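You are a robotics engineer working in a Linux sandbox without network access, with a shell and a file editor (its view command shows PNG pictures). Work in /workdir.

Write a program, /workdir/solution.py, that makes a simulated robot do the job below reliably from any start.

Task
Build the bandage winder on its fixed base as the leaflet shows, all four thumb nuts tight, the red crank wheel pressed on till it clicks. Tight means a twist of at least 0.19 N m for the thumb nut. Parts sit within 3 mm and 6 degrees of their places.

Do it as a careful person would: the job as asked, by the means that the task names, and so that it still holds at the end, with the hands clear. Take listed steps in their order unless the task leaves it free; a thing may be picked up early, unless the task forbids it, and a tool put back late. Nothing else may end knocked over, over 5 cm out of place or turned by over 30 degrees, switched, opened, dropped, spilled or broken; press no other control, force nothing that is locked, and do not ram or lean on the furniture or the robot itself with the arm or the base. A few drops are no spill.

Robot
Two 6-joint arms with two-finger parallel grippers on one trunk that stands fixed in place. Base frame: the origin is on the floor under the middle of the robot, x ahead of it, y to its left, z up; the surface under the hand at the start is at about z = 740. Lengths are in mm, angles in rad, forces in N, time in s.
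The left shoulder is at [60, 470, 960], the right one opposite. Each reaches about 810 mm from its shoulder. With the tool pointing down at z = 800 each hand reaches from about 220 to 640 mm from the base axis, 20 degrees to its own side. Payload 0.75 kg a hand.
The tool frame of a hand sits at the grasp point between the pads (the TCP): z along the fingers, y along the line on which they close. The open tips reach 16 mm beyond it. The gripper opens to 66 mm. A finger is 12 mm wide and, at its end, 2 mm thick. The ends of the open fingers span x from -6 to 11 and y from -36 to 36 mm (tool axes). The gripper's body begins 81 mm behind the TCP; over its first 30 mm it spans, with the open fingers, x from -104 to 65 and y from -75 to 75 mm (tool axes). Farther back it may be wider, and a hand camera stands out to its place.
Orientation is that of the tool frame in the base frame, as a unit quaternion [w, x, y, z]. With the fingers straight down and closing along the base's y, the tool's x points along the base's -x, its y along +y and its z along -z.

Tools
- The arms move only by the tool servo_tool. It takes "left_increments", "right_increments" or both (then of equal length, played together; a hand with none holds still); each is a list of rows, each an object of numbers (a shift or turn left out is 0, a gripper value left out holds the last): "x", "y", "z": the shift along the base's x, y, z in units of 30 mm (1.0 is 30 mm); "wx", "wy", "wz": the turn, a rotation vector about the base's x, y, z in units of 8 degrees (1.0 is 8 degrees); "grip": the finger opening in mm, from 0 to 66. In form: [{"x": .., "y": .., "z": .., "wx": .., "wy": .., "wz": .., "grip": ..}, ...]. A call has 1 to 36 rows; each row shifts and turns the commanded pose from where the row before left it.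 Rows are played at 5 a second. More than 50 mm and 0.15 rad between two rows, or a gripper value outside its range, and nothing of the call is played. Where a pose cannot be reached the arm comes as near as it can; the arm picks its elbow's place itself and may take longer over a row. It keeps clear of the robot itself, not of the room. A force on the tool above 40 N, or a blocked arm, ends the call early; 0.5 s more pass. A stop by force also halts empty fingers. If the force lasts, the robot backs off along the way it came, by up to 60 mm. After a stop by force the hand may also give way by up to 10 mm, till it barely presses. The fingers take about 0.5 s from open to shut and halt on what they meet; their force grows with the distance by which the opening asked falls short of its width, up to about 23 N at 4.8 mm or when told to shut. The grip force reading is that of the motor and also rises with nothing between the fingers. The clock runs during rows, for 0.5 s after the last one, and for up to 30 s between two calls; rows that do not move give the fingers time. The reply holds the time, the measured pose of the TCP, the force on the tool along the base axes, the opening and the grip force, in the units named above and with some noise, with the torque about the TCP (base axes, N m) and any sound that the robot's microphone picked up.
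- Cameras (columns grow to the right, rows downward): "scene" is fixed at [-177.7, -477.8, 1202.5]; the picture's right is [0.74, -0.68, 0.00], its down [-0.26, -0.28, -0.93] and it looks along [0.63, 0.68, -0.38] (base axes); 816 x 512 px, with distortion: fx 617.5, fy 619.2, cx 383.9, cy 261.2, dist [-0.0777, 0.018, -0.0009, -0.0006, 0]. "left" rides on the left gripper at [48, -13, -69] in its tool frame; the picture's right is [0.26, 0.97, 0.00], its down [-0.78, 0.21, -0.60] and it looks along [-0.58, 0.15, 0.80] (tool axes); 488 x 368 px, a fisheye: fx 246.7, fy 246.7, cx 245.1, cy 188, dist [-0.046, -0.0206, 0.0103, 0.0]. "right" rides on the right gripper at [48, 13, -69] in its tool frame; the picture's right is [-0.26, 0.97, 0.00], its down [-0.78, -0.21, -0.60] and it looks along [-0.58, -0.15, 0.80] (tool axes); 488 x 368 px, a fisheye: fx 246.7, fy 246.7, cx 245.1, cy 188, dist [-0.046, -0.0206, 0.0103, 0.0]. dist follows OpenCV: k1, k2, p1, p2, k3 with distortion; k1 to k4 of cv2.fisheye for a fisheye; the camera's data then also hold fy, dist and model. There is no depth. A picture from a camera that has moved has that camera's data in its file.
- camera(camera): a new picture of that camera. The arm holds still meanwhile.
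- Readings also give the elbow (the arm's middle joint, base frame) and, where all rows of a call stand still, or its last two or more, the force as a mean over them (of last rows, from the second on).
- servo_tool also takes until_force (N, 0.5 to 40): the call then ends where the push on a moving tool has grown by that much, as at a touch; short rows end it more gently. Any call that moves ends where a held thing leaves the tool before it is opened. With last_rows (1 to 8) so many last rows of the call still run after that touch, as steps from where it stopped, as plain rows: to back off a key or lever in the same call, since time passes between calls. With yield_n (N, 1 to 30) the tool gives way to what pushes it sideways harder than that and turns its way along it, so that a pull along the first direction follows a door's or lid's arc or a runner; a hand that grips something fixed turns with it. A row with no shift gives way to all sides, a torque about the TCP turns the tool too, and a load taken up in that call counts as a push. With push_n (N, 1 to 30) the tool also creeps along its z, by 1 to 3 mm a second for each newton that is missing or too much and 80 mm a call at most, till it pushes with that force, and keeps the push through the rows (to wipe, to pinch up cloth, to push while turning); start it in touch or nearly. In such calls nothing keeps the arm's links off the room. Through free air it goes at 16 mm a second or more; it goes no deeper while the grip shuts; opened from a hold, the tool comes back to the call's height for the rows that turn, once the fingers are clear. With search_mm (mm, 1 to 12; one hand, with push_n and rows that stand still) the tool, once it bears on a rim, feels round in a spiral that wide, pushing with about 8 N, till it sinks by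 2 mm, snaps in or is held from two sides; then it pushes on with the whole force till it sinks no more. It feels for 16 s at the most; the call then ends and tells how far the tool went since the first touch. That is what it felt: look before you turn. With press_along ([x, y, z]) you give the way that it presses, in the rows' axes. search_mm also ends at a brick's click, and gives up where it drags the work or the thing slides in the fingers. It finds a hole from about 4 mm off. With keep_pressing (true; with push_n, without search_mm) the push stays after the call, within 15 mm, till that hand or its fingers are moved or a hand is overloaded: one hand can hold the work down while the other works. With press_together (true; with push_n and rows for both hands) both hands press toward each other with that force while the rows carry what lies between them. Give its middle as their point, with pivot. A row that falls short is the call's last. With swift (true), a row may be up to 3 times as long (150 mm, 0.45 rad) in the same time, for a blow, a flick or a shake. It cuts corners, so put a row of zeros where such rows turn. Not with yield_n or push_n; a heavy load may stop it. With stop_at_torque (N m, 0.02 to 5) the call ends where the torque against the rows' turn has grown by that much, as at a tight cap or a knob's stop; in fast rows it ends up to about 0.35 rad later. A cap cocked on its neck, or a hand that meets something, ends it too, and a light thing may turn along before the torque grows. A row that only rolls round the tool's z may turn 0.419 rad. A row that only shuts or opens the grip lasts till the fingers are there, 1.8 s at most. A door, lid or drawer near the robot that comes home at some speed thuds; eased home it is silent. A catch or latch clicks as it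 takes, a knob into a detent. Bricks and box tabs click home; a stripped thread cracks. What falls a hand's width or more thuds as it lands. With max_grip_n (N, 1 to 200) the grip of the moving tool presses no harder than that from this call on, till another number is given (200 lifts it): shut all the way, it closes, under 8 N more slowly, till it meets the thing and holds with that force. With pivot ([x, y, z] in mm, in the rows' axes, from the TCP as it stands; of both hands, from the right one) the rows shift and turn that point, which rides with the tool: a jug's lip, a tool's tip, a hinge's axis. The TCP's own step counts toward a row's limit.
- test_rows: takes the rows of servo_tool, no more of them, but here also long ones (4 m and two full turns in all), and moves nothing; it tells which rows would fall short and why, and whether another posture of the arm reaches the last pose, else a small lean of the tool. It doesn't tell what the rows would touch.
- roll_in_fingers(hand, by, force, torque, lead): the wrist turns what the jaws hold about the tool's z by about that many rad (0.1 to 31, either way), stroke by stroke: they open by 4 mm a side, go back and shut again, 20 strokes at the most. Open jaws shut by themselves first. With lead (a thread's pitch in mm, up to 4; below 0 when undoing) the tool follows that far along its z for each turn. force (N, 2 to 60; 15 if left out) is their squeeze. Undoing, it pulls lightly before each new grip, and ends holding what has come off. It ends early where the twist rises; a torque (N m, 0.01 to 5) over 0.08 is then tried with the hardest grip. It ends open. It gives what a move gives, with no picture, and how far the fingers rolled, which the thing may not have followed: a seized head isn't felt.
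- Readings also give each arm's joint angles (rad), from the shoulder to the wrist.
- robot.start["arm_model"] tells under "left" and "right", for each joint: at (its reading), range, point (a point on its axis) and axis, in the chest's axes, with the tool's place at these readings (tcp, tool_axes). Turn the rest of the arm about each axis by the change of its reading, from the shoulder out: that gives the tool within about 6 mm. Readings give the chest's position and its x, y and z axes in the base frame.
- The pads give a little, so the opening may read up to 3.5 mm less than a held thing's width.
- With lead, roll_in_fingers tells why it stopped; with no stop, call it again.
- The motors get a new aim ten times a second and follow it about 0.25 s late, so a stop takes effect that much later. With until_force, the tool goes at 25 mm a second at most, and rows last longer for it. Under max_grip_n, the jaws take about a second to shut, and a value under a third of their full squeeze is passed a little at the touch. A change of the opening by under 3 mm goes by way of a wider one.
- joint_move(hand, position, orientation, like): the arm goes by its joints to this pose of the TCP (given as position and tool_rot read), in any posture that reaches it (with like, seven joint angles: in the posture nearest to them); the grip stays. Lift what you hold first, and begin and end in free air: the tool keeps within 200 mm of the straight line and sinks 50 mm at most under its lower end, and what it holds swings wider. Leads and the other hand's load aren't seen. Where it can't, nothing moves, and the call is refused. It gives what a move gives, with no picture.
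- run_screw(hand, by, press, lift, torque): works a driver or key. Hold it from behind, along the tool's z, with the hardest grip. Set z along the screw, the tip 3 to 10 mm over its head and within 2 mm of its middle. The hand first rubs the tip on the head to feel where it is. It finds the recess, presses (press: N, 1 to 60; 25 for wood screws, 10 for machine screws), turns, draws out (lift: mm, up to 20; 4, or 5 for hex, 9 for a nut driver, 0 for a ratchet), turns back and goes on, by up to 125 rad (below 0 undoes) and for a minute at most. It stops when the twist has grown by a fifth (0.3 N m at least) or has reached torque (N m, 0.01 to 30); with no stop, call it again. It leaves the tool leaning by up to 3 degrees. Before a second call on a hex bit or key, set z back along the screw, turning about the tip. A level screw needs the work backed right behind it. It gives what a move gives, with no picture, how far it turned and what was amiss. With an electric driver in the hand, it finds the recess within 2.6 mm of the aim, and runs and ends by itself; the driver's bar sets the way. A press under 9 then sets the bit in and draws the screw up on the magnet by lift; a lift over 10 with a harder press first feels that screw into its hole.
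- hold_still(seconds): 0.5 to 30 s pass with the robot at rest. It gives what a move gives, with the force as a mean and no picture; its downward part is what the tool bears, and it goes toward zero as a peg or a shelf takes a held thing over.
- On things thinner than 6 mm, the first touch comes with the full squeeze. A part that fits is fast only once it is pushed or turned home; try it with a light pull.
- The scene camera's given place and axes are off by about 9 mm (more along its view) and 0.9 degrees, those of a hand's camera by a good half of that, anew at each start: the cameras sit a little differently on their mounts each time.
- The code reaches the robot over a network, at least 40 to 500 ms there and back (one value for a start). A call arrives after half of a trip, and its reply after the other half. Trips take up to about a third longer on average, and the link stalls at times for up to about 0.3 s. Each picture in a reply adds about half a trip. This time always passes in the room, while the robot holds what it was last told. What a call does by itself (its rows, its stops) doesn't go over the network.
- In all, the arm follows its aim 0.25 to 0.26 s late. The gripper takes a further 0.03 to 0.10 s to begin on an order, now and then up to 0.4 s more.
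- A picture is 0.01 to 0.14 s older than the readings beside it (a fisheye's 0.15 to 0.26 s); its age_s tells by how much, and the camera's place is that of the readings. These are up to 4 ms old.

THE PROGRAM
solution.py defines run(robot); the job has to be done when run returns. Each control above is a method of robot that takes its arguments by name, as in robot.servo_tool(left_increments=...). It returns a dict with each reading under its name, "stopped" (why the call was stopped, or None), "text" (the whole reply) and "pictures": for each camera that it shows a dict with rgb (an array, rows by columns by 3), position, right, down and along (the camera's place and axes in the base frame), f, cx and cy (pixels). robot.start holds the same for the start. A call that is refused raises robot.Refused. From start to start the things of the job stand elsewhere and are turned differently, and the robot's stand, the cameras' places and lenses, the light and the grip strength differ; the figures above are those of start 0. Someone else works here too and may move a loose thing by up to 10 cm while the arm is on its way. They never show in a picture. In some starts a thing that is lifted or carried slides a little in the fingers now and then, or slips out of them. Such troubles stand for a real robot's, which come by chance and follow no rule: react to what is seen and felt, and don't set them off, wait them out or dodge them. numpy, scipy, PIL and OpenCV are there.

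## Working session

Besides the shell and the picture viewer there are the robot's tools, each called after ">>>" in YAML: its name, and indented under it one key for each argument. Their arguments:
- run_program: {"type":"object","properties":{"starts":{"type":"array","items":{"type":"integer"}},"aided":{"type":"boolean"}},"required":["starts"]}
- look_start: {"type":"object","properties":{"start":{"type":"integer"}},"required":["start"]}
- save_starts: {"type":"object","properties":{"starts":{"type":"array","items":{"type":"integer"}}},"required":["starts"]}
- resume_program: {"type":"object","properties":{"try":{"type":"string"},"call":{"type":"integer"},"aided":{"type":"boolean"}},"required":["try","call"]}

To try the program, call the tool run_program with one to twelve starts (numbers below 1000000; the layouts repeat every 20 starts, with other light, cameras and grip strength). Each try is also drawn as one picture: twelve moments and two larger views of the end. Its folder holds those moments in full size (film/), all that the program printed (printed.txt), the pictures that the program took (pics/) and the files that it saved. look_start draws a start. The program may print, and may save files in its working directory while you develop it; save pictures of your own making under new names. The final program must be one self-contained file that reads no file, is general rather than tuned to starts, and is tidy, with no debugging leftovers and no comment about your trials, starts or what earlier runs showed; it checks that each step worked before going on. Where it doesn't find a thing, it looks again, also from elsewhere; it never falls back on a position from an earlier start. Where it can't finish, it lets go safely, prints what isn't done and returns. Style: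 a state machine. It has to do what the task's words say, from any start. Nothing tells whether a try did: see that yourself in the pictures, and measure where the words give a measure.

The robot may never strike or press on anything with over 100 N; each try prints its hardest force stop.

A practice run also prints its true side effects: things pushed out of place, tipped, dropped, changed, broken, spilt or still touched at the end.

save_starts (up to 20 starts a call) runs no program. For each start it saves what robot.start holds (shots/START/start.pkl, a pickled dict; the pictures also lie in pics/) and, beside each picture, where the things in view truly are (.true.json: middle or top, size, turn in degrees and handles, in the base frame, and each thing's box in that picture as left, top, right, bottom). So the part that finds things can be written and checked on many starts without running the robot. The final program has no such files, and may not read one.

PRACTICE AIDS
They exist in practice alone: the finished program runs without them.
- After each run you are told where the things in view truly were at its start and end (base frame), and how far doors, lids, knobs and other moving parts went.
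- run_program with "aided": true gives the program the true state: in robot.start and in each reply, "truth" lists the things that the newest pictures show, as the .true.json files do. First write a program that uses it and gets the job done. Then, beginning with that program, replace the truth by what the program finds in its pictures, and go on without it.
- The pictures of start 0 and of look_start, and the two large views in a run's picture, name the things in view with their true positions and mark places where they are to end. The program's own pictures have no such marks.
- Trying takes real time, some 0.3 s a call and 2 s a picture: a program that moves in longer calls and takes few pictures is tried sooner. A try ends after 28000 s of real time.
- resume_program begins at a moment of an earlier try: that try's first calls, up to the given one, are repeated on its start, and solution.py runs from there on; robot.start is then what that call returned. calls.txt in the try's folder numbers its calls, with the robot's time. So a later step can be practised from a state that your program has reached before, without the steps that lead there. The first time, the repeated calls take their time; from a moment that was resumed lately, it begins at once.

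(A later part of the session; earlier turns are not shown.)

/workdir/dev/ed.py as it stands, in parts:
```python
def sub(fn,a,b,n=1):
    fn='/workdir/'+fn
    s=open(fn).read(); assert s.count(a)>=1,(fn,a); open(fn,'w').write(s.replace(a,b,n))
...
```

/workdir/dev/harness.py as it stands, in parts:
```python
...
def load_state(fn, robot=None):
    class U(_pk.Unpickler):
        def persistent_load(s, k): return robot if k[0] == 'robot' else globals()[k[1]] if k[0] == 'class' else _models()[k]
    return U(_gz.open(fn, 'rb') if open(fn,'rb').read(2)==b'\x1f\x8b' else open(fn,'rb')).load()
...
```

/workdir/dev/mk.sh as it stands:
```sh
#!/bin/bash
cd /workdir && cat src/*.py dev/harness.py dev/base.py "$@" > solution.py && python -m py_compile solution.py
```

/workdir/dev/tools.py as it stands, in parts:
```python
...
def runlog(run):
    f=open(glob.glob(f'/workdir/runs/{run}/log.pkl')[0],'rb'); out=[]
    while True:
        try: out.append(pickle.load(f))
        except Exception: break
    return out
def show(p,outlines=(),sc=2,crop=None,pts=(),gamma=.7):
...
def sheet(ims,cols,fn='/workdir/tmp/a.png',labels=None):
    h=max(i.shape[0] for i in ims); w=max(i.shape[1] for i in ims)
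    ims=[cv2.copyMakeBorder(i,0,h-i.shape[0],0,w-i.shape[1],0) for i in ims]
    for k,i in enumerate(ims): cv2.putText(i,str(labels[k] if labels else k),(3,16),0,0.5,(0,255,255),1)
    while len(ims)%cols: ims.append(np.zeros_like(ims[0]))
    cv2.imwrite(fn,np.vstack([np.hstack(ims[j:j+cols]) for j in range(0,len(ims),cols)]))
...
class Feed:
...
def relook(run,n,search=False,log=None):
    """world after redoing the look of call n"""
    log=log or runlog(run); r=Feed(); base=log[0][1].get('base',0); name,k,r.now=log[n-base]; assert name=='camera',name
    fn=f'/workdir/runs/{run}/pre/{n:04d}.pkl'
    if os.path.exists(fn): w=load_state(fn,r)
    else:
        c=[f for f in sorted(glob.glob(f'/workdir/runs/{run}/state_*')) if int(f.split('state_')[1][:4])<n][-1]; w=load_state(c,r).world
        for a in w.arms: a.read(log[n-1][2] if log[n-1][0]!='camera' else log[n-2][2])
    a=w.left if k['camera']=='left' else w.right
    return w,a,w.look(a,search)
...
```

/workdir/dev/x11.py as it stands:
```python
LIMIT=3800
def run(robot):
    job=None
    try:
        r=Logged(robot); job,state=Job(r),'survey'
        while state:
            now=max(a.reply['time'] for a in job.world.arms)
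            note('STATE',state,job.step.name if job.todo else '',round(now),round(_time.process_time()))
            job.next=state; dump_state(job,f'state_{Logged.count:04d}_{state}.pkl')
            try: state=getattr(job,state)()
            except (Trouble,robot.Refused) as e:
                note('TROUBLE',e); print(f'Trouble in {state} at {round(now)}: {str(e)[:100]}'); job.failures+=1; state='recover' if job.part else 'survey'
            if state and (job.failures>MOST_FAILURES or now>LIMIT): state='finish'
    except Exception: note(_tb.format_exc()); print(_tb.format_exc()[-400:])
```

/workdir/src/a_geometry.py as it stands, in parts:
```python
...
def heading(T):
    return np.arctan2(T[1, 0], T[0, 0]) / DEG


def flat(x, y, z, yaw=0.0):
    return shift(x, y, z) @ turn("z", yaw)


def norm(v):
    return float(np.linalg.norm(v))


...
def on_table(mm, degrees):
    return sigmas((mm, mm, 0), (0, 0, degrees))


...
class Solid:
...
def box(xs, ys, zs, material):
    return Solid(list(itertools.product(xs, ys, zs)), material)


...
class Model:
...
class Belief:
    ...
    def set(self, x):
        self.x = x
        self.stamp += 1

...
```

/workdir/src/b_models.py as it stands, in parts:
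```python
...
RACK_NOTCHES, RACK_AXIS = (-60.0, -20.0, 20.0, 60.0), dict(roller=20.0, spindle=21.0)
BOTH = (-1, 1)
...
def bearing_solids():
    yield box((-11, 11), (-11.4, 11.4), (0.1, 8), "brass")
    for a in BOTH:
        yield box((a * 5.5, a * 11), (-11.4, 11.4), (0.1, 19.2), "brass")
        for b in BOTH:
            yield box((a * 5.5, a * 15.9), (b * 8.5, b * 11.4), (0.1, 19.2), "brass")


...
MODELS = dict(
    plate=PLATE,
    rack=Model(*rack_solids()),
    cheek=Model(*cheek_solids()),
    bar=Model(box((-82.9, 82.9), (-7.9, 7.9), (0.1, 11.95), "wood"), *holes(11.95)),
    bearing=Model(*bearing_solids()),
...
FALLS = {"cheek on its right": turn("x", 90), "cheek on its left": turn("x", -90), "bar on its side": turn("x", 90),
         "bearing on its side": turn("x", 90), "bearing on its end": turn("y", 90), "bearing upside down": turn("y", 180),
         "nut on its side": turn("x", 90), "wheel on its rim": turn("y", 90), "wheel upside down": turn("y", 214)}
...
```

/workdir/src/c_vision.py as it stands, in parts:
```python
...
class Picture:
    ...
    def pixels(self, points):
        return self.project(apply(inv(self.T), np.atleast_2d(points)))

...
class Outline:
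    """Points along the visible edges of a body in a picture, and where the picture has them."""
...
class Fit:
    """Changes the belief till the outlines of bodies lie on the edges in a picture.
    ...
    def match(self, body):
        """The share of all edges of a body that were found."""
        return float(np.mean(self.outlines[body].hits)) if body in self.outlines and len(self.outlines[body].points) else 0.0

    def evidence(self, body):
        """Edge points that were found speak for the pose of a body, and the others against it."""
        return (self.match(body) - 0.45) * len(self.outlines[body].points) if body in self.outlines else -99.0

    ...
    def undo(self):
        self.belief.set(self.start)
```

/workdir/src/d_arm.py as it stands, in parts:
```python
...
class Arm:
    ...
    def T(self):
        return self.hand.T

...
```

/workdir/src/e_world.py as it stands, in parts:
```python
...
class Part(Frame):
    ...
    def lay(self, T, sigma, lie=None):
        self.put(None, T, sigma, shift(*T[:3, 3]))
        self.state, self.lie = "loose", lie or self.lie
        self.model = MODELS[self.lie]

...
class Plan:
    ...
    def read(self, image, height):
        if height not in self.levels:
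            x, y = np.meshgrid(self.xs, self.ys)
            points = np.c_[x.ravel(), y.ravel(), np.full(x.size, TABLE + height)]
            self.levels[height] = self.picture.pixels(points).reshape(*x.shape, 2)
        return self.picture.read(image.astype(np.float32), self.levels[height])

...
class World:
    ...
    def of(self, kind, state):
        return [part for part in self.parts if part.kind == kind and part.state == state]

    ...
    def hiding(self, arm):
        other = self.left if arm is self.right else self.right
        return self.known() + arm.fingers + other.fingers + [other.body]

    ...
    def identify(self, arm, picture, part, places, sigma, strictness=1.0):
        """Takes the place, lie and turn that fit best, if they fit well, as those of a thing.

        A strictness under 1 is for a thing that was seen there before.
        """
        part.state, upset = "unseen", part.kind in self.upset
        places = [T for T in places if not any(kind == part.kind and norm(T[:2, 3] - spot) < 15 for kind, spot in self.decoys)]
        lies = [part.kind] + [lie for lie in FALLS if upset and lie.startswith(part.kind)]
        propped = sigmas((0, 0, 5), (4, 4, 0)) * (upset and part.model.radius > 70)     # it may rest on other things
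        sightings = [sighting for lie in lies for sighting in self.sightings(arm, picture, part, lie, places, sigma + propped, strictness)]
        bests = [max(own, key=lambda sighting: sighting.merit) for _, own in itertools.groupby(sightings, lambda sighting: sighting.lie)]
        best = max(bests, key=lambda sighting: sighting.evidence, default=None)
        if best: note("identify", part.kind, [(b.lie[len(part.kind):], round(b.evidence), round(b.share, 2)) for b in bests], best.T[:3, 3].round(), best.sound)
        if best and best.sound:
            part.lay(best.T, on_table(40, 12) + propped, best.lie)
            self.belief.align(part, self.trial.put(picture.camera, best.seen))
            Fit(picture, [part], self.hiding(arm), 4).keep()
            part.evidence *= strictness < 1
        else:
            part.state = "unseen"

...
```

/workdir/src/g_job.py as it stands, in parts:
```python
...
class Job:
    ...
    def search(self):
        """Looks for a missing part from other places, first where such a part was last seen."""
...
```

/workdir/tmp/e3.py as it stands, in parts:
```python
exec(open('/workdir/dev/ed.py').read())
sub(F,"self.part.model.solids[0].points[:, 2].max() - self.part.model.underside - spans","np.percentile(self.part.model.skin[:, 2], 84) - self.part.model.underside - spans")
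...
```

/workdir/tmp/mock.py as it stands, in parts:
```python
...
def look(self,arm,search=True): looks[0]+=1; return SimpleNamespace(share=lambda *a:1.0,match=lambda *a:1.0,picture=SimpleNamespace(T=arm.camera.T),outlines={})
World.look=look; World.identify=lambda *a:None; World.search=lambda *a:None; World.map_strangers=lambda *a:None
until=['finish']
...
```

```bash
cd /workdir && cat src/c_vision.py; cat tmp/v.py; ls runs | tail -30; df -h . | tail -1
```

```text
# ---------------------------------------------------------------------------------------------
# Pictures and the fitting of models to them
# ---------------------------------------------------------------------------------------------
def disc(radius):
    return cv2.getStructuringElement(cv2.MORPH_ELLIPSE, (2 * radius + 1,) * 2)


class Picture:
    """A fisheye picture, white-balanced on the table.  camera is the Frame that it was taken from."""

    def __init__(self, data, camera):
        self.camera = camera
        self.focal = np.array([data["f"], data["fy"]])
        self.centre = np.array([data["cx"], data["cy"]])
        self.dist = np.asarray(data["dist"], float)
        rgb = cv2.GaussianBlur(data["rgb"].astype(np.float32), (0, 0), 0.6)
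        grey = rgb.mean(axis=2)
        pale = np.ptp(rgb, axis=2) < 0.28 * rgb.max(axis=2)
        low, high = np.percentile(grey[pale & (grey > 0.4 * np.percentile(grey, 97))], [25, 75])
        self.rgb = rgb / np.median(rgb[pale & (grey >= low) & (grey <= high)], axis=0)
        rows, columns = np.indices(grey.shape)
        self.valid = np.hypot(columns - self.centre[0], rows - self.centre[1]) < 0.965 * self.focal[0]
        self.valid[:2] = self.valid[-2:] = self.valid[:, :2] = self.valid[:, -2:] = False
        self.likeness = self.classify()

    @property
    def T(self):
        return self.camera.T

    def classify(self):
        """For each material, how much each pixel looks like it (0 to 1)."""
        rgb = cv2.GaussianBlur(self.rgb, (0, 0), 0.6) + 0.03
        red, blue = np.log(rgb[..., 0] / rgb[..., 1]), np.log(rgb[..., 2] / rgb[..., 1])
        light = rgb[..., 1]
        warm = red - blue
        grey = ramp(np.hypot(red, blue), 0.28, 0.14)
        timber = ramp(warm, 0.25, 0.5) * ramp(red + 0.38 * blue, -0.03, 0.05) * ramp(red + blue, 0.45, 0.25)
        maps = dict(
            brown=timber * ramp(light, 1.0, 0.8),
            label=ramp(blue, -0.08, -0.16) * ramp(red, 0.2, 0.12) * ramp(light, 0.6, 0.8),
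            steel=ramp(warm, 0.55, 0.3) * ramp(red, -0.45, -0.25) * ramp(light, 0.1, 0.2) * ramp(light, 1.05, 0.65),
            blue=ramp(warm, -0.14, -0.34) * ramp(blue, 0.04, 0.1),
            wood=timber * (0.55 * ramp(light, 0.05, 0.1) + 0.45 * ramp(light, 0.35, 0.55)),
            brass=np.maximum(ramp(blue, -0.3, -0.55) * ramp(red + 0.38 * blue, 0.06, -0.03), ramp(blue, -0.48, -0.6) * ramp(red, 0.8, 0.6)),
            cream=ramp(warm, 0.03, 0.08) * ramp(warm, 0.35, 0.25) * (0.55 * ramp(light, 0.2, 0.3) + 0.45 * ramp(light, 0.95, 1.2)),
            red=ramp(red, 0.5, 0.85) * ramp(blue, -0.45, -0.25),
            black=grey * ramp(light, 0.6, 0.42),
            finger=grey * ramp(light, 0.55, 0.36))
        anything = np.ones_like(light)
        return np.stack([maps.get(name, anything) for name in MATERIALS]).astype(np.float32)

    def like(self, material):
        return self.likeness[MATERIAL[material]]

    def distort(self, angle):
        return angle * (1 + np.polyval(np.r_[self.dist[::-1], 0], angle ** 2))

    def project(self, points):
        """Pixels of points given in the camera's axes."""
        radius = np.hypot(points[:, 0], points[:, 1]) + 1e-9
        angle = np.minimum(np.arctan2(radius, points[:, 2]), 1.4)
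        return self.centre + self.focal * points[:, :2] * (self.distort(angle) / radius)[:, None]

    def pixels(self, points):
        return self.project(apply(inv(self.T), np.atleast_2d(points)))

    def rays(self, pixels):
        """Unit directions, in the base frame, of pixels."""
        xy = (np.atleast_2d(pixels) - self.centre) / self.focal
        radius = np.hypot(xy[:, 0], xy[:, 1]) + 1e-9
        angle = radius.copy()
        for _ in range(5):
            angle *= radius / self.distort(angle)
        return np.c_[xy * (np.sin(angle) / radius)[:, None], np.cos(angle)] @ self.T[:3, :3].T

    def on_level(self, pixels, z):
        rays = self.rays(pixels)
        return self.T[:3, 3] + rays * ((z - self.T[2, 3]) / np.minimum(rays[:, 2], -0.02))[:, None]

    def read(self, image, pixels, mode=cv2.INTER_LINEAR):
        """Values of an image at an array of pixels (rows x columns x 2)."""
        return cv2.remap(image, pixels.astype(np.float32), None, mode)

    def inside(self, pixels):
        column = np.clip(np.rint(pixels[..., 0]).astype(int), 0, self.valid.shape[1] - 1)
        row = np.clip(np.rint(pixels[..., 1]).astype(int), 0, self.valid.shape[0] - 1)
        return self.valid[row, column]

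    def render(self, bodies, pixels):
        """Distance, body number, material and normal of what the models show at pixels."""
        rays = self.rays(pixels)
        depth, owner = np.full(len(rays), np.inf), np.full(len(rays), -1)
        material, normal = np.zeros(len(rays), int), np.zeros((len(rays), 3))
        for number, body in enumerate(bodies):
            R, to_middle = body.T[:3, :3], apply(body.T, body.model.middle) - self.T[:3, 3]
            if not np.any(to_middle @ to_middle - (rays @ to_middle) ** 2 < body.model.radius ** 2):
                continue
            d, m, n = body.model.cast(apply(inv(body.T), self.T[:3, 3]), rays @ R)
            front = d < depth
            depth[front], owner[front], material[front], normal[front] = d[front], number, m[front], n[front] @ R.T
        return depth, owner, material, normal

    def cover(self, bodies, margin):
        """The pixels that bodies take up, widened by margin pixels."""
        mask = np.zeros(self.valid.shape, np.uint8)
        for body in bodies:
            for solid in body.model.solids:
                ends = solid.points[solid.edges]
                points = apply(inv(self.T) @ body.T, np.vstack([solid.points, ends.mean(axis=1)]))
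                if points[:, 2].max() > 0:
                    cv2.fillConvexPoly(mask, cv2.convexHull(np.rint(self.project(points)).astype(np.int32)), 1)
        return cv2.dilate(mask, disc(margin)) > 0


class Outline:
    """Points along the visible edges of a body in a picture, and where the picture has them."""

    def __init__(self, picture, body, others, spacing=4.0):
        self.picture, self.body = picture, body
        model, to_camera = body.model, inv(picture.T) @ body.T
        facing = model.faces @ np.r_[inv(to_camera)[:3, 3], 1] > 0
        shown = np.flatnonzero((facing[:, 0] != facing[:, 1]) | (facing[:, 0] & model.sharp))
        corners = picture.project(apply(to_camera, model.points))
        lengths = np.linalg.norm(np.diff(corners[model.edges[shown]], axis=1)[:, 0], axis=1)
        counts = np.where(lengths > 1, np.maximum(np.rint(lengths / spacing), 1), 0).astype(int)
        edge = np.repeat(shown, counts)
        along = (np.arange(len(edge)) - np.repeat(np.cumsum(counts) - counts, counts) + 0.5) / np.repeat(counts, counts)
        a, b = model.points[model.edges[edge, 0]], model.points[model.edges[edge, 1]]
        points = a + (b - a) * along[:, None]
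        seen = apply(to_camera, points)
        pixels = picture.project(seen)
        tangent = picture.project(apply(to_camera, points + (b - a) * 1e-3)) - pixels
        normals = tangent[:, ::-1] * [1, -1] / (np.linalg.norm(tangent, axis=1)[:, None] + 1e-12)
        distance = np.linalg.norm(seen, axis=1)

        sides = np.vstack([pixels - 0.7 * normals, pixels + 0.7 * normals]).reshape(-1, 2)
        rendered = picture.render([body] + [other for other in others if other is not body], sides)
        depth, owner, material, normal = (np.stack(np.split(values, 2)) for values in rendered)
        own = (owner == 0) & (np.abs(depth - distance) < 4 + 0.03 * distance) & (material == model.edge_material[edge])
        hidden = np.any((owner != 0) & (depth < distance - 3), axis=0)
        differs = (material[0] != material[1]) | (np.sum(normal[0] * normal[1], axis=1) < 0.6)
        differs &= np.any(material != MATERIAL["finger"], axis=0)
        glancing = np.abs(np.sum(normal * picture.rays(pixels), axis=2)) < 0.25
        material[glancing & np.isin(material, GLOSSY)] = MATERIAL["other"]
        differs &= np.any(material != MATERIAL["other"], axis=0)
        keep = own.any(axis=0) & ~hidden & differs & picture.inside(pixels) & (seen[:, 2] > 5)
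        self.points, self.pixels, self.normals = points[keep], pixels[keep], normals[keep]
        self.edge, self.along, self.sides = edge[keep], along[keep], material[:, keep]
        self.target, self.weight = self.pixels, np.zeros(keep.sum())

    def search(self, reach):
        """Looks up to reach pixels across each edge for the step between its two materials."""
        picture, count = self.picture, len(self.points)
        if not count:
            return self
        offsets = np.arange(-2 * int(reach) - 5, 2 * int(reach) + 6) / 2
        line = self.pixels[:, None] + offsets[None, :, None] * self.normals[:, None]
        tangent = (self.normals[:, ::-1] * [1, -1])[:, None]
        colours = sum(picture.read(picture.rgb, line + k * tangent) for k in (-1, 0, 1)) / 3
        slope = np.zeros(line.shape[:2])
        slope[:, 1:-1] = np.linalg.norm(colours[:, 2:] - colours[:, :-2], axis=2)
        likeness = {m: picture.read(picture.likeness[m], line) for m in np.unique(self.sides)}
        looks = np.array([[likeness[m][i] for i, m in enumerate(side)] for side in self.sides])
        shaded = 0.7 * ramp(colours.mean(axis=2), 0.3, 0.15)
        looks = np.maximum(looks, shaded * (self.sides[0] == self.sides[1])[:, None])
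        vague = np.isin(self.sides, [MATERIAL["other"], MATERIAL["hole"]])[:, :, None]
        telling = np.where(self.sides[::-1] == MATERIAL["steel"], 0.65, 0.85)[:, :, None]
        looks = np.where(vague, 1 - telling * looks[::-1], looks)
        agreement = looks[0][:, :-10] * looks[1][:, 10:]
        middle = slope[:, 5:-5]
        peak = (middle >= slope[:, 4:-6]) & (middle >= slope[:, 6:-4])
        valid = picture.inside(line)
        contrast = middle / np.clip(0.2 + 1.3 * colours[:, 5:-5].mean(axis=2), 0, 1)
        score = peak * agreement * np.minimum(contrast, 0.25) * valid[:, :-10] * valid[:, 10:]
        best = np.argmax(score * np.exp(-0.7 * (offsets[5:-5] / reach) ** 2), axis=1)
        rows = np.arange(count)
        before, at, after = (slope[rows, best + 5 + k] for k in (-1, 0, 1))
        fine = 0.25 * (after - before) / np.maximum(2 * at - before - after, 1e-6)
        self.target = self.pixels + (offsets[best + 5] + np.clip(fine, -0.25, 0.25))[:, None] * self.normals
        crease = self.sides[0] == self.sides[1]
        self.weight = ramp(score[rows, best], 0.008, 0.05) * np.where(crease, 0.6 * (reach < 5), 1.0)
        return self

    def misses(self):
        """Pixels by which the edge points miss what was found, for the poses as they are now."""
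        pixels = self.picture.project(apply(inv(self.picture.T) @ self.body.T, self.points))
        return np.sum((pixels - self.target) * self.normals, axis=1)

    def slopes(self):
        """How the misses change with a twist of the body in its own frame."""
        to_camera = inv(self.picture.T) @ self.body.T
        seen = apply(to_camera, self.points)
        pixels = self.picture.project(seen)
        by_shift = np.array([np.sum((self.picture.project(seen + 0.01 * axis) - pixels) * self.normals, axis=1)
                             for axis in to_camera[:3, :3].T]).T / 0.01
        return np.c_[by_shift, np.cross(self.points, by_shift)]

    def chain(self):
        """That twist for each unknown of the belief."""
        return adjoint(inv(self.body.T)) @ (self.body.slopes() - self.picture.camera.slopes())

    def doubt(self):
        """Pixels by which the edges may lie off where they are believed to be."""
        if not len(self.points):
            return 0.0
        slopes, chain = self.slopes(), self.chain()
        return float(np.sqrt(np.mean(np.sum(slopes @ (chain @ self.body.belief.P @ chain.T) * slopes, axis=1))))

    @property
    def hits(self):
        return (self.weight > 0.3) & (np.abs(self.misses()) < 1.2)

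    def share(self, unseen):
        """The share of the edges that were found, among those that tell most about the least sure axis.

        unseen is what an axis counts for that no edge tells about.
        """
        if not len(self.points):
            return 0.0
        telling = self.slopes()[:, :3] ** 2
        telling /= telling.sum(axis=1)[:, None]
        return float(np.min((self.hits @ telling[:, :2] + 0.5 * unseen) / (telling[:, :2].sum(axis=0) + 0.5)))


class Fit:
    """Changes the belief till the outlines of bodies lie on the edges in a picture.

    It has to be closed with keep() or undo().
    """

    EDGE_SIGMA = 1.5
    MODEL_SIGMA = sigmas(0.15, 0.1)

    def __init__(self, picture, bodies, hiding, widest=24):
        self.picture = picture
        self.belief = belief = picture.camera.belief
        self.start, self.prior = belief.x, inv(belief.P)
        self.information = self.prior
        outlines = [Outline(picture, body, hiding) for body in bodies]
        reaches = {o.body: np.clip(3 * o.doubt(), 4, widest) for o in outlines if len(o.points) > 5}
        outlines = [o for o in outlines if o.body in reaches]
        while outlines:
            for outline in outlines:
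                outline.search(round(reaches[outline.body]))
            chains = [outline.chain() for outline in outlines]
            for part in (2, 3, 5):
                self.step(outlines, chains, [max(reaches[o.body] / part, 0.5) for o in outlines])
            if max(reaches.values()) <= 2:
                break
            reaches = {body: max(0.6 * reach, 2) for body, reach in reaches.items()}
            outlines = [Outline(picture, body, hiding) for body in reaches]
        self.outlines = {outline.body: outline for outline in outlines}

    def share(self, body, unseen=1.0):
        return self.outlines[body].share(unseen) if body in self.outlines else 0.0

    def match(self, body):
        """The share of all edges of a body that were found."""
        return float(np.mean(self.outlines[body].hits)) if body in self.outlines and len(self.outlines[body].points) else 0.0

    def evidence(self, body):
        """Edge points that were found speak for the pose of a body, and the others against it."""
        return (self.match(body) - 0.45) * len(self.outlines[body].points) if body in self.outlines else -99.0

    def step(self, outlines, chains, scales):
        self.information, pull = self.prior.copy(), self.prior @ (self.belief.x - self.start)
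        for outline, chain, scale in zip(outlines, chains, scales):
            misses, slopes = outline.misses(), outline.slopes()
            weight = outline.weight / (1 + (misses / scale) ** 2) ** 2 / max(self.EDGE_SIGMA, scale) ** 2
            own = slopes.T @ (slopes * weight[:, None])
            trust = inv(np.eye(6) + own * self.MODEL_SIGMA ** 2)
            self.information += chain.T @ (trust @ own) @ chain
            pull += chain.T @ (trust @ (slopes.T @ (weight * misses)))
        self.belief.set(self.belief.x - np.linalg.solve(self.information, pull))

    def keep(self):
        P = inv(self.information)
        self.belief.P = (P + P.T) / 2

    def undo(self):
        self.belief.set(self.start)
exec(open('/workdir/dev/tools.py').read())
VERBOSE=True; ims=[]; lab=[]; sc=2; search=False; cols=None; crop=(0,0,488,368); plain=False
for arg in sys.argv[1:]:
    if arg.startswith('sc='): sc=float(arg[3:]); continue
    if arg.startswith('cols='): cols=int(arg[5:]); continue
    if arg.startswith('crop='): crop=eval(arg[5:]); continue
    if arg=='search': search=True; continue
    if arg=='plain': plain=True; continue
    run,ns=arg.split(':'); run=run.replace('_','_start'); log=runlog(run)
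    for n in map(int,ns.split(',')):
        w,a,f=relook(run,n,search,log); ims.append(show(f.picture,sc=sc,crop=crop) if plain else overlay(w,a,f.picture,sc=sc,crop=crop)); lab.append(f'{run}:{n}')
        print(run,n,' '.join(f'{b.kind}{"*" if b.state=="held" else ""}:{f.match(b):.2f}/{f.share(b):.2f}' for b in f.outlines))
sheet(ims,cols or min(len(ims),2 if sc>1.2 else 4),labels=lab)
017_start2
017_start3
017_start4
017_start5
017_start6
017_start9
018_start0
018_start1
018_start10
018_start11
018_start2
018_start3
018_start4
018_start5
018_start6
018_start7
018_start8
018_start9
019_start28
019_start29
019_start30
019_start31
019_start32
019_start33
019_start34
019_start35
019_start36
019_start37
019_start38
019_start39
/dev/vda        252G  9.9G   72G  13% /
```

```bash
cd /workdir && cat > tmp/fl.py <<'E'
# margin of upright lie against fallen lies in logged first pick looks
exec(open('/workdir/dev/tools.py').read())
import re,collections
Route=namedtuple("Route","a b c d e f g h",defaults=[None]*8)
res=collections.defaultdict(list); got=[]
def note(*a):
    if a[0]=='identify': got.append(a)
def shim(w):
    if not hasattr(w,'upset'): w.upset=set()
    for p in w.parts:
        if not hasattr(p,'lie'): p.lie=p.kind
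    return w
for run in sys.argv[1:]:
    run=run.replace('_','_start'); log=runlog(run)
    for fn in sorted(glob.glob(f'runs/{run}/state_*_pick.pkl')):
        n=int(fn.split('state_')[1][:4]); job=load_state(fn,None); kind=job.part.kind; k=job.world.parts.index(job.part)
        if kind in RACK_AXIS: continue
        n=next((j for j in range(n+1,min(n+6,len(log))) if log[j][0]=='camera'),None)
        if n is None: continue
        r=Feed(); r.now=log[n][2]; w=shim(load_state(f'runs/{run}/pre/{n:04d}.pkl',r)); a=getattr(w,log[n][1]['camera']); part=w.parts[k]
        t=time.process_time(); pic=w.look(a,False).picture; b=part.T; w.upset.add(kind); got.clear()
        w.identify(a,pic,part,[flat(*b[:3,3],heading(b))],on_table(3,6),0.7)
        if got:
            L=got[0][2]; up=[x for x in L if x[0]=='']; ot=max([x for x in L if x[0]],key=lambda x:x[1],default=None)
            print(run,n,kind,up,ot,part.state,part.lie!=kind and 'WRONG' or '',round(time.process_time()-t,1),flush=True)
E
export OMP_NUM_THREADS=1; (timeout 550 python tmp/fl.py 019_28 019_29 019_30 019_31 019_32 > tmp/f1.txt 2>&1 & timeout 550 python tmp/fl.py 019_35 019_36 019_38 019_39 019_37 > tmp/f2.txt 2>&1; wait); cat tmp/f1.txt tmp/f2.txt | sort -k3,3 -s | cut -c10-150
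```

```text
                                 ~~~~~~~~~~^^^^^^^^^
                                 ~~~~~~~~~~^^^^^^^^^
(fn.split('state_')[1][:4]); job=load_state(fn,None); kind=job.part.kind; k=job.world.parts.index(job.part)
(fn.split('state_')[1][:4]); job=load_state(fn,None); kind=job.part.kind; k=job.world.parts.index(job.part)
workdir/tmp/fl.py", line 16, in <module>
arness", line 36, in load_state
workdir/tmp/fl.py", line 16, in <module>
arness", line 36, in load_state
 (most recent call last):
 (most recent call last):
: Handling.__new__() takes from 4 to 5 positional arguments but 7 were given
: Handling.__new__() takes from 4 to 5 positional arguments but 7 were given
```

```bash
cd /workdir && sed -i 's/^Route=namedtuple.*/Route=namedtuple("Route","a b c d e f g h",defaults=[None]*8); Handling=namedtuple("Handling","a b c d e f g h",defaults=[None]*8)/' tmp/fl.py && export OMP_NUM_THREADS=1; (timeout 550 python tmp/fl.py 019_28 019_29 019_30 019_31 019_32 > tmp/f1.txt 2>&1 & timeout 550 python tmp/fl.py 019_35 019_36 019_38 019_39 019_37 > tmp/f2.txt 2>&1; wait); cat tmp/f1.txt tmp/f2.txt | sort -k3,3 -s | cut -c10-150 | tr -d "[]()'" | awk '{k=$3; c[k]++; if (c[k]<=14 || /WRONG|unseen/) print}'
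```

```text
28 247 bar , 59, 0.77  on its side, 8, 0.5 loose  0.8
28 264 bar , 89, 0.99  on its side, 3, 0.47 loose  2.0
28 287 bar , 69, 0.92  on its side, 5, 0.47 loose  1.6
28 303 bar , 84, 0.98  on its side, 9, 0.48 loose  1.1
29 227 bar , 63, 0.75  on its side, 26, 0.04 loose  0.8
29 251 bar , 91, 0.99  on its side, 4, 0.47 loose  0.8
30 232 bar , 79, 0.96  on its side, 10, 0.51 loose  1.1
30 248 bar , 84, 0.98  on its side, 8, 0.47 loose  1.3
30 272 bar , 66, 0.93  on its side, 0, 0.08 loose  1.0
31 256 bar , 69, 0.62  on its side, 1, 0.06 loose  1.7
31 274 bar , 88, 0.99  on its side, 5, 0.48 loose  1.0
31 298 bar , 58, 0.97  on its side, 7, 0.5 loose  0.8
31 314 bar , 66, 0.9  on its side, 1, 0.1 loose  2.8
32 276 bar , 75, 0.96  on its side, 8, 0.49 loose  1.9
28 173 bearing , 48, 0.71  upside down, 56, 0.92 loose WRONG 5.9
28 194 bearing , 37, 0.68  upside down, 37, 0.68 loose WRONG 6.4
29 160 bearing , 16, 0.52  upside down, 11, 0.47 loose  6.1
29 183 bearing , 60, 0.92  upside down, 56, 0.91 loose  6.6
30 168 bearing , 18, 0.53  upside down, 19, 0.56 loose WRONG 5.9
30 188 bearing , 10, 0.52  upside down, 17, 0.53 loose WRONG 4.9
31 187 bearing , 28, 0.68  upside down, 34, 0.7 loose WRONG 5.2
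31 208 bearing , 25, 0.59  upside down, 38, 0.84 loose WRONG 5.1
32 192 bearing , 42, 0.87  upside down, 36, 0.81 loose  5.9
32 212 bearing , 44, 0.76  upside down, 34, 0.63 loose  5.3
32 229 bearing , 42, 0.79  upside down, 44, 0.82 loose WRONG 5.8
35 161 bearing , 17, 0.36  upside down, 25, 0.55 loose WRONG 6.0
35 177 bearing , 21, 0.43  upside down, 37, 0.69 loose WRONG 6.8
35 200 bearing , 31, 0.66  upside down, 26, 0.5 loose  5.7
35 216 bearing , 25, 0.57  upside down, 36, 0.8 loose WRONG 5.6
36 141 bearing , 32, 0.56  upside down, 40, 0.67 loose WRONG 6.7
38 193 bearing , 42, 0.79  upside down, 46, 0.84 loose WRONG 5.6
38 209 bearing , 46, 0.61  upside down, 56, 0.9 loose WRONG 4.8
39 176 bearing , 56, 0.74  upside down, 62, 0.92 loose WRONG 5.1
37 172 bearing , 25, 0.41  upside down, 36, 0.56 loose WRONG 5.9
37 180 bearing , 43, 0.67  upside down, 50, 0.87 loose WRONG 4.5
28 26 cheek , 89, 0.75  on its right, -63, 0.05 loose  1.9
28 37 cheek , 98, 0.73  on its left, -66, 0.05 loose  2.4
28 54 cheek , 117, 0.97  on its left, -63, 0.06 loose  2.3
28 80 cheek , 90, 0.81  on its left, -38, 0.18 loose  2.6
29 24 cheek , 100, 0.77  on its right, -54, 0.11 loose  1.7
29 40 cheek , 104, 0.78  on its left, -63, 0.06 loose  2.3
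29 66 cheek , 79, 0.88  on its left, -55, 0.03 loose  1.7
30 25 cheek , 84, 0.67  on its right, -62, 0.1 loose  2.0
30 54 cheek , 99, 0.63  on its right, -69, 0.06 loose  2.2
31 24 cheek , 110, 0.77  on its left, -71, 0.08 loose  1.9
31 41 cheek , 93, 0.68  on its right, -63, 0.1 loose  2.4
31 66 cheek , 84, 0.95  on its left, -60, 0.09 loose  1.8
31 82 cheek , 102, 0.79  on its left, -67, 0.04 loose  1.7
32 37 cheek , 75, 0.62  on its right, -60, 0.08 loose  2.4
28 327 nut , 26, 0.91  on its side, 8, 0.6 loose  2.7
28 515 nut , 23, 0.93  on its side, 8, 0.59 loose  1.5
28 669 nut , 23, 0.9  on its side, 7, 0.58 loose  2.9
28 802 nut , 17, 0.9  on its side, 1, 0.37 loose  3.4
29 275 nut , 27, 0.95  on its side, 1, 0.46 loose  1.3
29 441 nut , 22, 0.84  on its side, 1, 0.33 loose  1.7
29 582 nut , 22, 0.84  on its side, -1, 0.41 loose  4.1
29 721 nut , 16, 0.72  on its side, -4, 0.25 loose  3.5
30 295 nut , 9, 0.77  on its side, -2, 0.2 loose  2.5
30 479 nut , 26, 0.88  on its side, 1, 0.39 loose  1.6
30 495 nut , 15, 0.85  on its side, -1, 0.4 loose  2.5
30 707 nut , 30, 0.96  on its side, 1, 0.45 loose  1.3
30 821 nut , 30, 0.95  on its side, 1, 0.38 loose  1.3
30 831 nut , 25, 0.89  on its side, 2, 0.39 loose  1.1
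28 914 wheel , 39, 0.85  upside down, -14, 0.29 loose  3.6
28 930 wheel , 26, 0.65  upside down, -22, 0.2 loose  3.4
29 858 wheel , 27, 0.49  upside down, -15, 0.25 loose  3.2
29 875 wheel , 17, 0.52  on its rim, -29, 0.18 loose  5.0
30 1062 wheel , 13, 0.51  upside down, -16, 0.27 loose  2.9
30 1079 wheel , 38, 0.83  upside down, -14, 0.29 loose  2.8
31 1056 wheel , 10, 0.41  upside down, -20, 0.21 loose  2.8
31 1073 wheel , 40, 0.83  upside down, -27, 0.2 loose  3.0
32 1285 wheel , 21, 0.45  upside down, -11, 0.32 loose  3.1
32 1303 wheel , 40, 0.86  upside down, -21, 0.23 loose  3.1
35 1079 wheel , 28, 0.67  upside down, -20, 0.23 loose  3.2
35 1096 wheel , 42, 0.92  upside down, -21, 0.23 loose  3.0
36 1066 wheel , 14, 0.48  upside down, -12, 0.33 loose  3.1
36 1083 wheel , 38, 0.84  upside down, -22, 0.22 loose  4.6
```

```bash
cd /workdir && cat > tmp/fb.py <<'E'
exec(open('/workdir/tmp/fl.py').read().split("for run in")[0])
ims=[]
for run,n in [('019_start28',173),('019_start31',208),('019_start35',177),('019_start37',180),('019_start39',176),('019_start30',188)]:
    log=runlog(run); r=Feed(); r.now=log[n][2]; w=shim(load_state(f'runs/{run}/pre/{n:04d}.pkl',r)); a=getattr(w,log[n][1]['camera'])
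    part=min(w.of('bearing','loose'),key=lambda p:norm(p.T[:2,3]-a.T[:2,3])); pic=w.look(a,False).picture; b=part.T; w.upset.add('bearing'); got.clear()
    c=pic.pixels(b[:3,3]+(0,0,10))[0]; crop=(c[0]-35,c[1]-35,c[0]+35,c[1]+35)
    ims.append(show(pic,[],sc=4,crop=crop)); ims.append(show(pic,[Outline(pic,part,w.hiding(a)).search(2)],sc=4,crop=crop))
    w.identify(a,pic,part,[flat(*b[:3,3],heading(b))],on_table(3,6),0.7); print(got[0][2], heading(b),heading(part.T))
sheet(ims,4)
E
OMP_NUM_THREADS=1 python tmp/fb.py
```

```text
[('', 48, 0.71), (' on its side', 4, 0.45), (' on its end', -5, 0.42), (' upside down', 56, 0.92)] 106.31330196890332 106.1478486858944
[('', 25, 0.59), (' on its side', -3, 0.42), (' on its end', 0, 0.43), (' upside down', 38, 0.84)] 98.23540072857762 98.65853914705055
[('', 21, 0.43), (' on its side', -24, 0.23), (' on its end', 17, 0.4), (' upside down', 37, 0.69)] -89.46533439782209 -89.57326537615093
[('', 43, 0.67), (' on its side', -13, 0.22), (' on its end', 0, 0.4), (' upside down', 50, 0.87)] 126.03701715364629 126.00345550301968
[('', 56, 0.74), (' on its side', 17, 0.34), (' on its end', 9, 0.39), (' upside down', 62, 0.92)] 40.11633625047455 40.06049059153298
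[('', 10, 0.52), (' on its side', 4, 0.37), (' on its end', 14, 0.51), (' upside down', 17, 0.53)] 87.59909536085736 87.67051976827742
```

View /workdir/tmp/a.png

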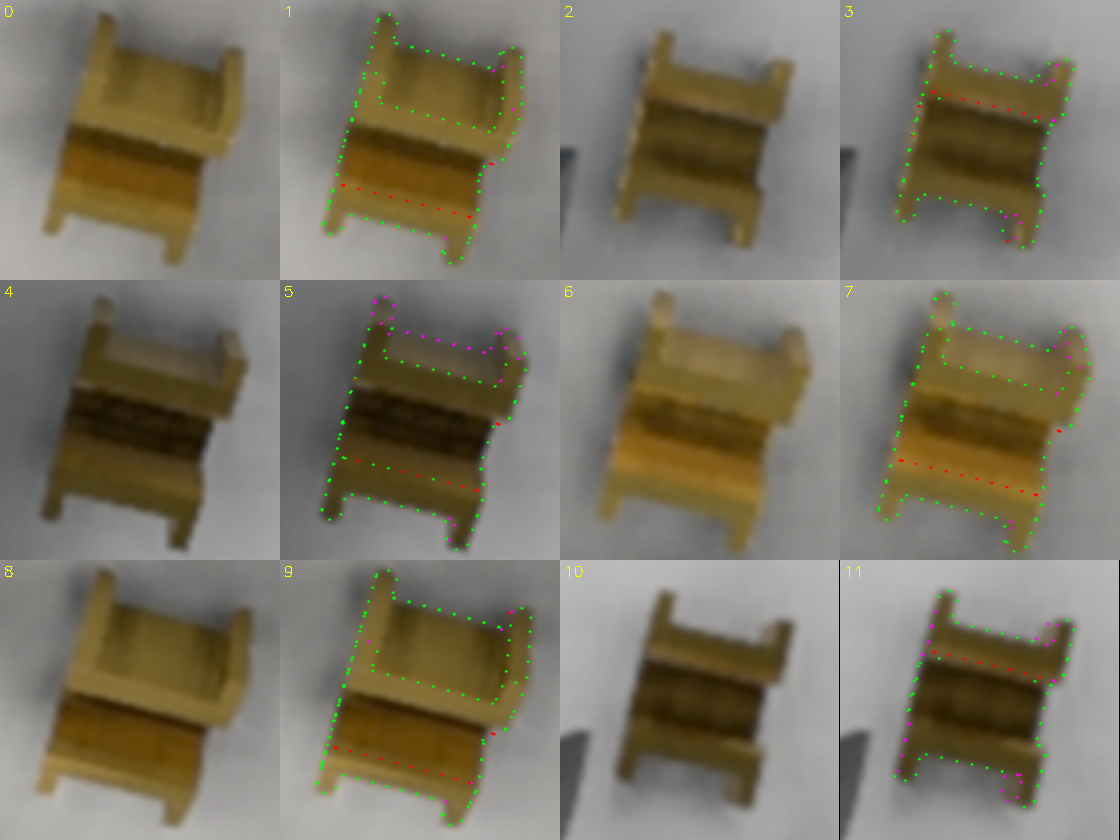

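```bash
cd /workdir && cat > tmp/fb2.py <<'E'
exec(open('/workdir/tmp/fl.py').read().split("for run in")[0])
def solids(top,low):
    yield box((-11, 11), (-11.4, 11.4), (0.1, 8), "brass")
    for a in BOTH:
        yield Solid([(a*x,b*11.4,z) for x,z in ((5.5,0.1),(11,0.1),(11,19.2),(top,19.2),(5.5,19.2-low)) for b in BOTH],"brass")
        for b in BOTH:
            yield box((a * 10, a * 15.9), (b * 8.5, b * 11.4), (0.1, 19.2), "brass")
cases=[(28,173),(28,194),(29,160),(29,183),(30,168),(30,188),(31,187),(31,208),(32,192),(32,212),(35,161),(35,177),(35,200),(35,216),(36,141),(38,193),(38,209),(39,176),(37,172),(37,180)]
V=[None]+[(t,l) for t in (6.3,6.8,7.3) for l in (1,2)]+['down']
M=[MODELS['bearing'] if v is None else MODELS['bearing upside down'] if v=='down' else Model(*solids(*v)) for v in V]; R=[]
for s,n in cases:
    run=f'019_start{s}'; log=runlog(run); r=Feed(); r.now=log[n][2]; w=shim(load_state(f'runs/{run}/pre/{n:04d}.pkl',r)); a=getattr(w,log[n][1]['camera'])
    part=min(w.of('bearing','loose'),key=lambda p:norm(p.T[:2,3]-a.T[:2,3])); pic=w.look(a,False).picture; b=part.T
    w.identify(a,pic,part,[flat(*b[:3,3],heading(b))],on_table(3,6),0.7); b=part.T; row=[]
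    for m in M:
        part.lay(b,on_table(2,3)); part.model=m; f=Fit(pic,[part],w.hiding(a),10); row.append((f.evidence(part),f.match(part))); f.undo()
    R.append(row); print(s,n,np.array(row)[:,0].round())
print(V); print(np.mean(R,axis=0).T)
E
OMP_NUM_THREADS=1 python tmp/fb2.py
```

```text
28 173 [49. 54. 55. 53. 54. 59. 53. 56.]
28 194 [36. 31. 27. 31. 42. 32. 30. 38.]
29 160 [16. 16. 18. 16. 19. 12. 16. 12.]
29 183 [63. 53. 59. 52. 59. 59. 52. 57.]
30 168 [18. 18. 24. 18. 28. 18. 16. 19.]
30 188 [10. 15. 21. 15. 22. 12. 17. 17.]
31 187 [27. 24. 22. 24. 35. 25. 23. 33.]
31 208 [25. 27. 28. 27. 33. 23. 25. 38.]
32 192 [42. 35. 30. 35. 36. 34. 34. 36.]
32 212 [45. 46. 48. 50. 48. 50. 48. 31.]
35 161 [18. 18. 18. 18. 25. 13. 16. 24.]
35 177 [22. 23. 27. 24. 33. 25. 22. 37.]
35 200 [30. 30. 38. 35. 39. 36. 35. 26.]
35 216 [25. 25. 25. 25. 31. 21. 25. 36.]
36 141 [32. 32. 35. 33. 38. 29. 31. 41.]
38 193 [41. 40. 44. 40. 50. 40. 39. 45.]
38 209 [47. 51. 47. 50. 49. 55. 50. 56.]
39 176 [55. 62. 69. 62. 68. 67. 62. 64.]
37 172 [26. 25. 30. 28. 31. 22. 22. 35.]
37 180 [44. 43. 51. 44. 55. 49. 44. 50.]
[None, (6.3, 1), (6.3, 2), (6.8, 1), (6.8, 2), (7.3, 1), (7.3, 2), 'down']
[[33.58 33.42 35.76 34.   39.67 34.17 33.05 37.61]
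 [ 0.74  0.8   0.78  0.81  0.8   0.78  0.81  0.78]]
```

```bash
cd /workdir && python - <<'E'
exec(open('/workdir/dev/ed.py').read())
sub(B,'''        yield box((a * 5.5, a * 11), (-11.4, 11.4), (0.1, 19.2), "brass")
        for b in BOTH:
            yield box((a * 5.5, a * 15.9), (b * 8.5, b * 11.4), (0.1, 19.2), "brass")''','''        wall = (5.5, 0.1), (11, 0.1), (11, 19.2), (6.8, 19.2), (5.5, 17.2)
        yield Solid([(a * x, b * 11.4, z) for x, z in wall for b in BOTH], "brass")
        for b in BOTH:
            yield box((a * 10, a * 15.9), (b * 8.5, b * 11.4), (0.1, 19.2), "brass")''')
sub(E,'''        best = max(bests, key=lambda sighting: sighting.evidence, default=None)
''','''        favour = 12 if part.kind == "bearing" else 4       # most parts land upright
        best = max(bests, key=lambda sighting: sighting.evidence + favour * (sighting.lie not in FALLS), default=None)
''')
E
export OMP_NUM_THREADS=1; (timeout 550 python tmp/fl.py 019_28 019_29 019_30 019_31 019_32 > tmp/f1.txt 2>&1 & timeout 550 python tmp/fl.py 019_35 019_36 019_38 019_39 019_37 > tmp/f2.txt 2>&1; wait); cat tmp/f1.txt tmp/f2.txt | sort -k3,3 -s | cut -c10-150 | tr -d "[]()'" | awk '{if (/WRONG|unseen|bearing/) print}'; cat dev/ed.py
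```

```text
28 173 bearing , 54, 0.89  upside down, 56, 0.92 loose  4.8
28 194 bearing , 41, 0.78  upside down, 36, 0.68 loose  4.6
29 160 bearing , 17, 0.53  upside down, 11, 0.44 loose  4.8
29 183 bearing , 59, 0.94  upside down, 58, 0.89 loose  5.4
30 168 bearing , 28, 0.62  upside down, 20, 0.59 loose  5.0
30 188 bearing , 22, 0.63  upside down, 18, 0.54 loose  4.7
31 187 bearing , 35, 0.67  upside down, 30, 0.68 loose  4.8
31 208 bearing , 33, 0.74  upside down, 38, 0.85 loose  4.7
32 192 bearing , 36, 0.77  upside down, 33, 0.8 loose  5.5
32 212 bearing , 49, 0.83  upside down, 27, 0.59 loose  4.9
32 229 bearing , 46, 0.82  upside down, 42, 0.82 loose  5.0
35 161 bearing , 24, 0.6  upside down, 20, 0.55 loose  4.7
35 177 bearing , 31, 0.61  upside down, 34, 0.69 loose  5.3
35 200 bearing , 40, 0.64  upside down, 25, 0.5 loose  4.6
35 216 bearing , 32, 0.74  upside down, 32, 0.78 loose  4.7
36 141 bearing , 36, 0.65  upside down, 35, 0.67 loose  5.1
36 163 bearing , 60, 0.86  upside down, 52, 0.78 loose  4.7
38 173 bearing , 42, 0.72  upside down, 46, 0.84 loose  5.6
38 193 bearing , 49, 0.86  upside down, 42, 0.82 loose  5.0
38 209 bearing , 49, 0.82  upside down, 53, 0.85 loose  4.5
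39 156 bearing , 31, 0.64  upside down, 23, 0.55 loose  5.3
39 176 bearing , 68, 0.96  upside down, 63, 0.92 loose  4.5
37 172 bearing , 31, 0.56  upside down, 33, 0.58 loose  5.0
37 180 bearing , 55, 0.86  upside down, 46, 0.84 loose  4.4
37 200 bearing , 56, 0.85  upside down, 49, 0.74 loose  5.9
def sub(fn,a,b,n=1):
    fn='/workdir/'+fn
    s=open(fn).read(); assert s.count(a)>=1,(fn,a); open(fn,'w').write(s.replace(a,b,n))
def cut(fn,a,b,new):
    fn='/workdir/'+fn
    s=open(fn).read(); i=s.index(a); j=s.index(b,i) if b else len(s); open(fn,'w').write(s[:i]+new+s[j:])
A,B,C,D,E,F,G=['src/'+n+'.py' for n in ('a_geometry','b_models','c_vision','d_arm','e_world','f_plan','g_job')]
```

```bash
cd /workdir && cat > dev/clean.py <<'E'
import glob,re,sys
s=''.join(open(f).read() for f in sorted(glob.glob('/workdir/src/*.py')))
s=''.join(l for l in s.splitlines(True) if not re.match(r'\s*(if best: )?note\(',l))
assert 'note(' not in s
open(sys.argv[1] if len(sys.argv)>1 else '/workdir/solution.py','w').write(s)
compile(s,'solution.py','exec'); print(len(s.splitlines()),'lines')
E
python dev/clean.py tmp/clean.py; python -m pyflakes tmp/clean.py 2>&1 | head; head -60 src/a_geometry.py; dev/mk.sh dev/x11.py; cp -r src bak/src_020
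```

```text
2063 lines
python3.13: No module named pyflakes
"""Builds the bandage winder on its fixed base with two soft arms and their hand cameras.

Lengths are in mm.  A pose is a 4 x 4 matrix.  The motors' readings miss the true hand by several
degrees, so every step is steered by fitting solid models of the parts to the hand pictures.
"""
import contextlib
import functools
import itertools
import re
from collections import namedtuple
from types import SimpleNamespace

import cv2
import numpy as np
from scipy.ndimage import find_objects
from scipy.spatial import ConvexHull
from scipy.spatial.transform import Rotation

# ---------------------------------------------------------------------------------------------
# Poses
# ---------------------------------------------------------------------------------------------
DEG = np.pi / 180


def pose(position=(0, 0, 0), rotation=None):
    T = np.eye(4)
    T[:3, 3] = position
    if rotation is not None:
        T[:3, :3] = rotation
    return T


def shift(x=0.0, y=0.0, z=0.0):
    return pose((x, y, z))


def rotation(vector):
    return cv2.Rodrigues(np.asarray(vector, float))[0]


def rotation_vector(R):
    return Rotation.from_matrix(R[:3, :3]).as_rotvec()


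def spin(axis, angles):
    """The turn about an axis by an angle in rad, or one turn for each of many angles."""
    i, j = (("xyz".index(axis) + k) % 3 for k in (1, 2))
    T = np.tile(np.eye(4), np.shape(angles) + (1, 1))
    T[..., i, i] = T[..., j, j] = np.cos(angles)
    T[..., j, i], T[..., i, j] = np.sin(angles), -np.sin(angles)
    return T


def turn(axis, degrees):
    return spin(axis, np.asarray(degrees) * DEG)


def twist(x):
    """The pose of a small motion: a shift x[:3] and a rotation vector x[3:]."""
    return pose(x[:3], rotation(x[3:6]))
```

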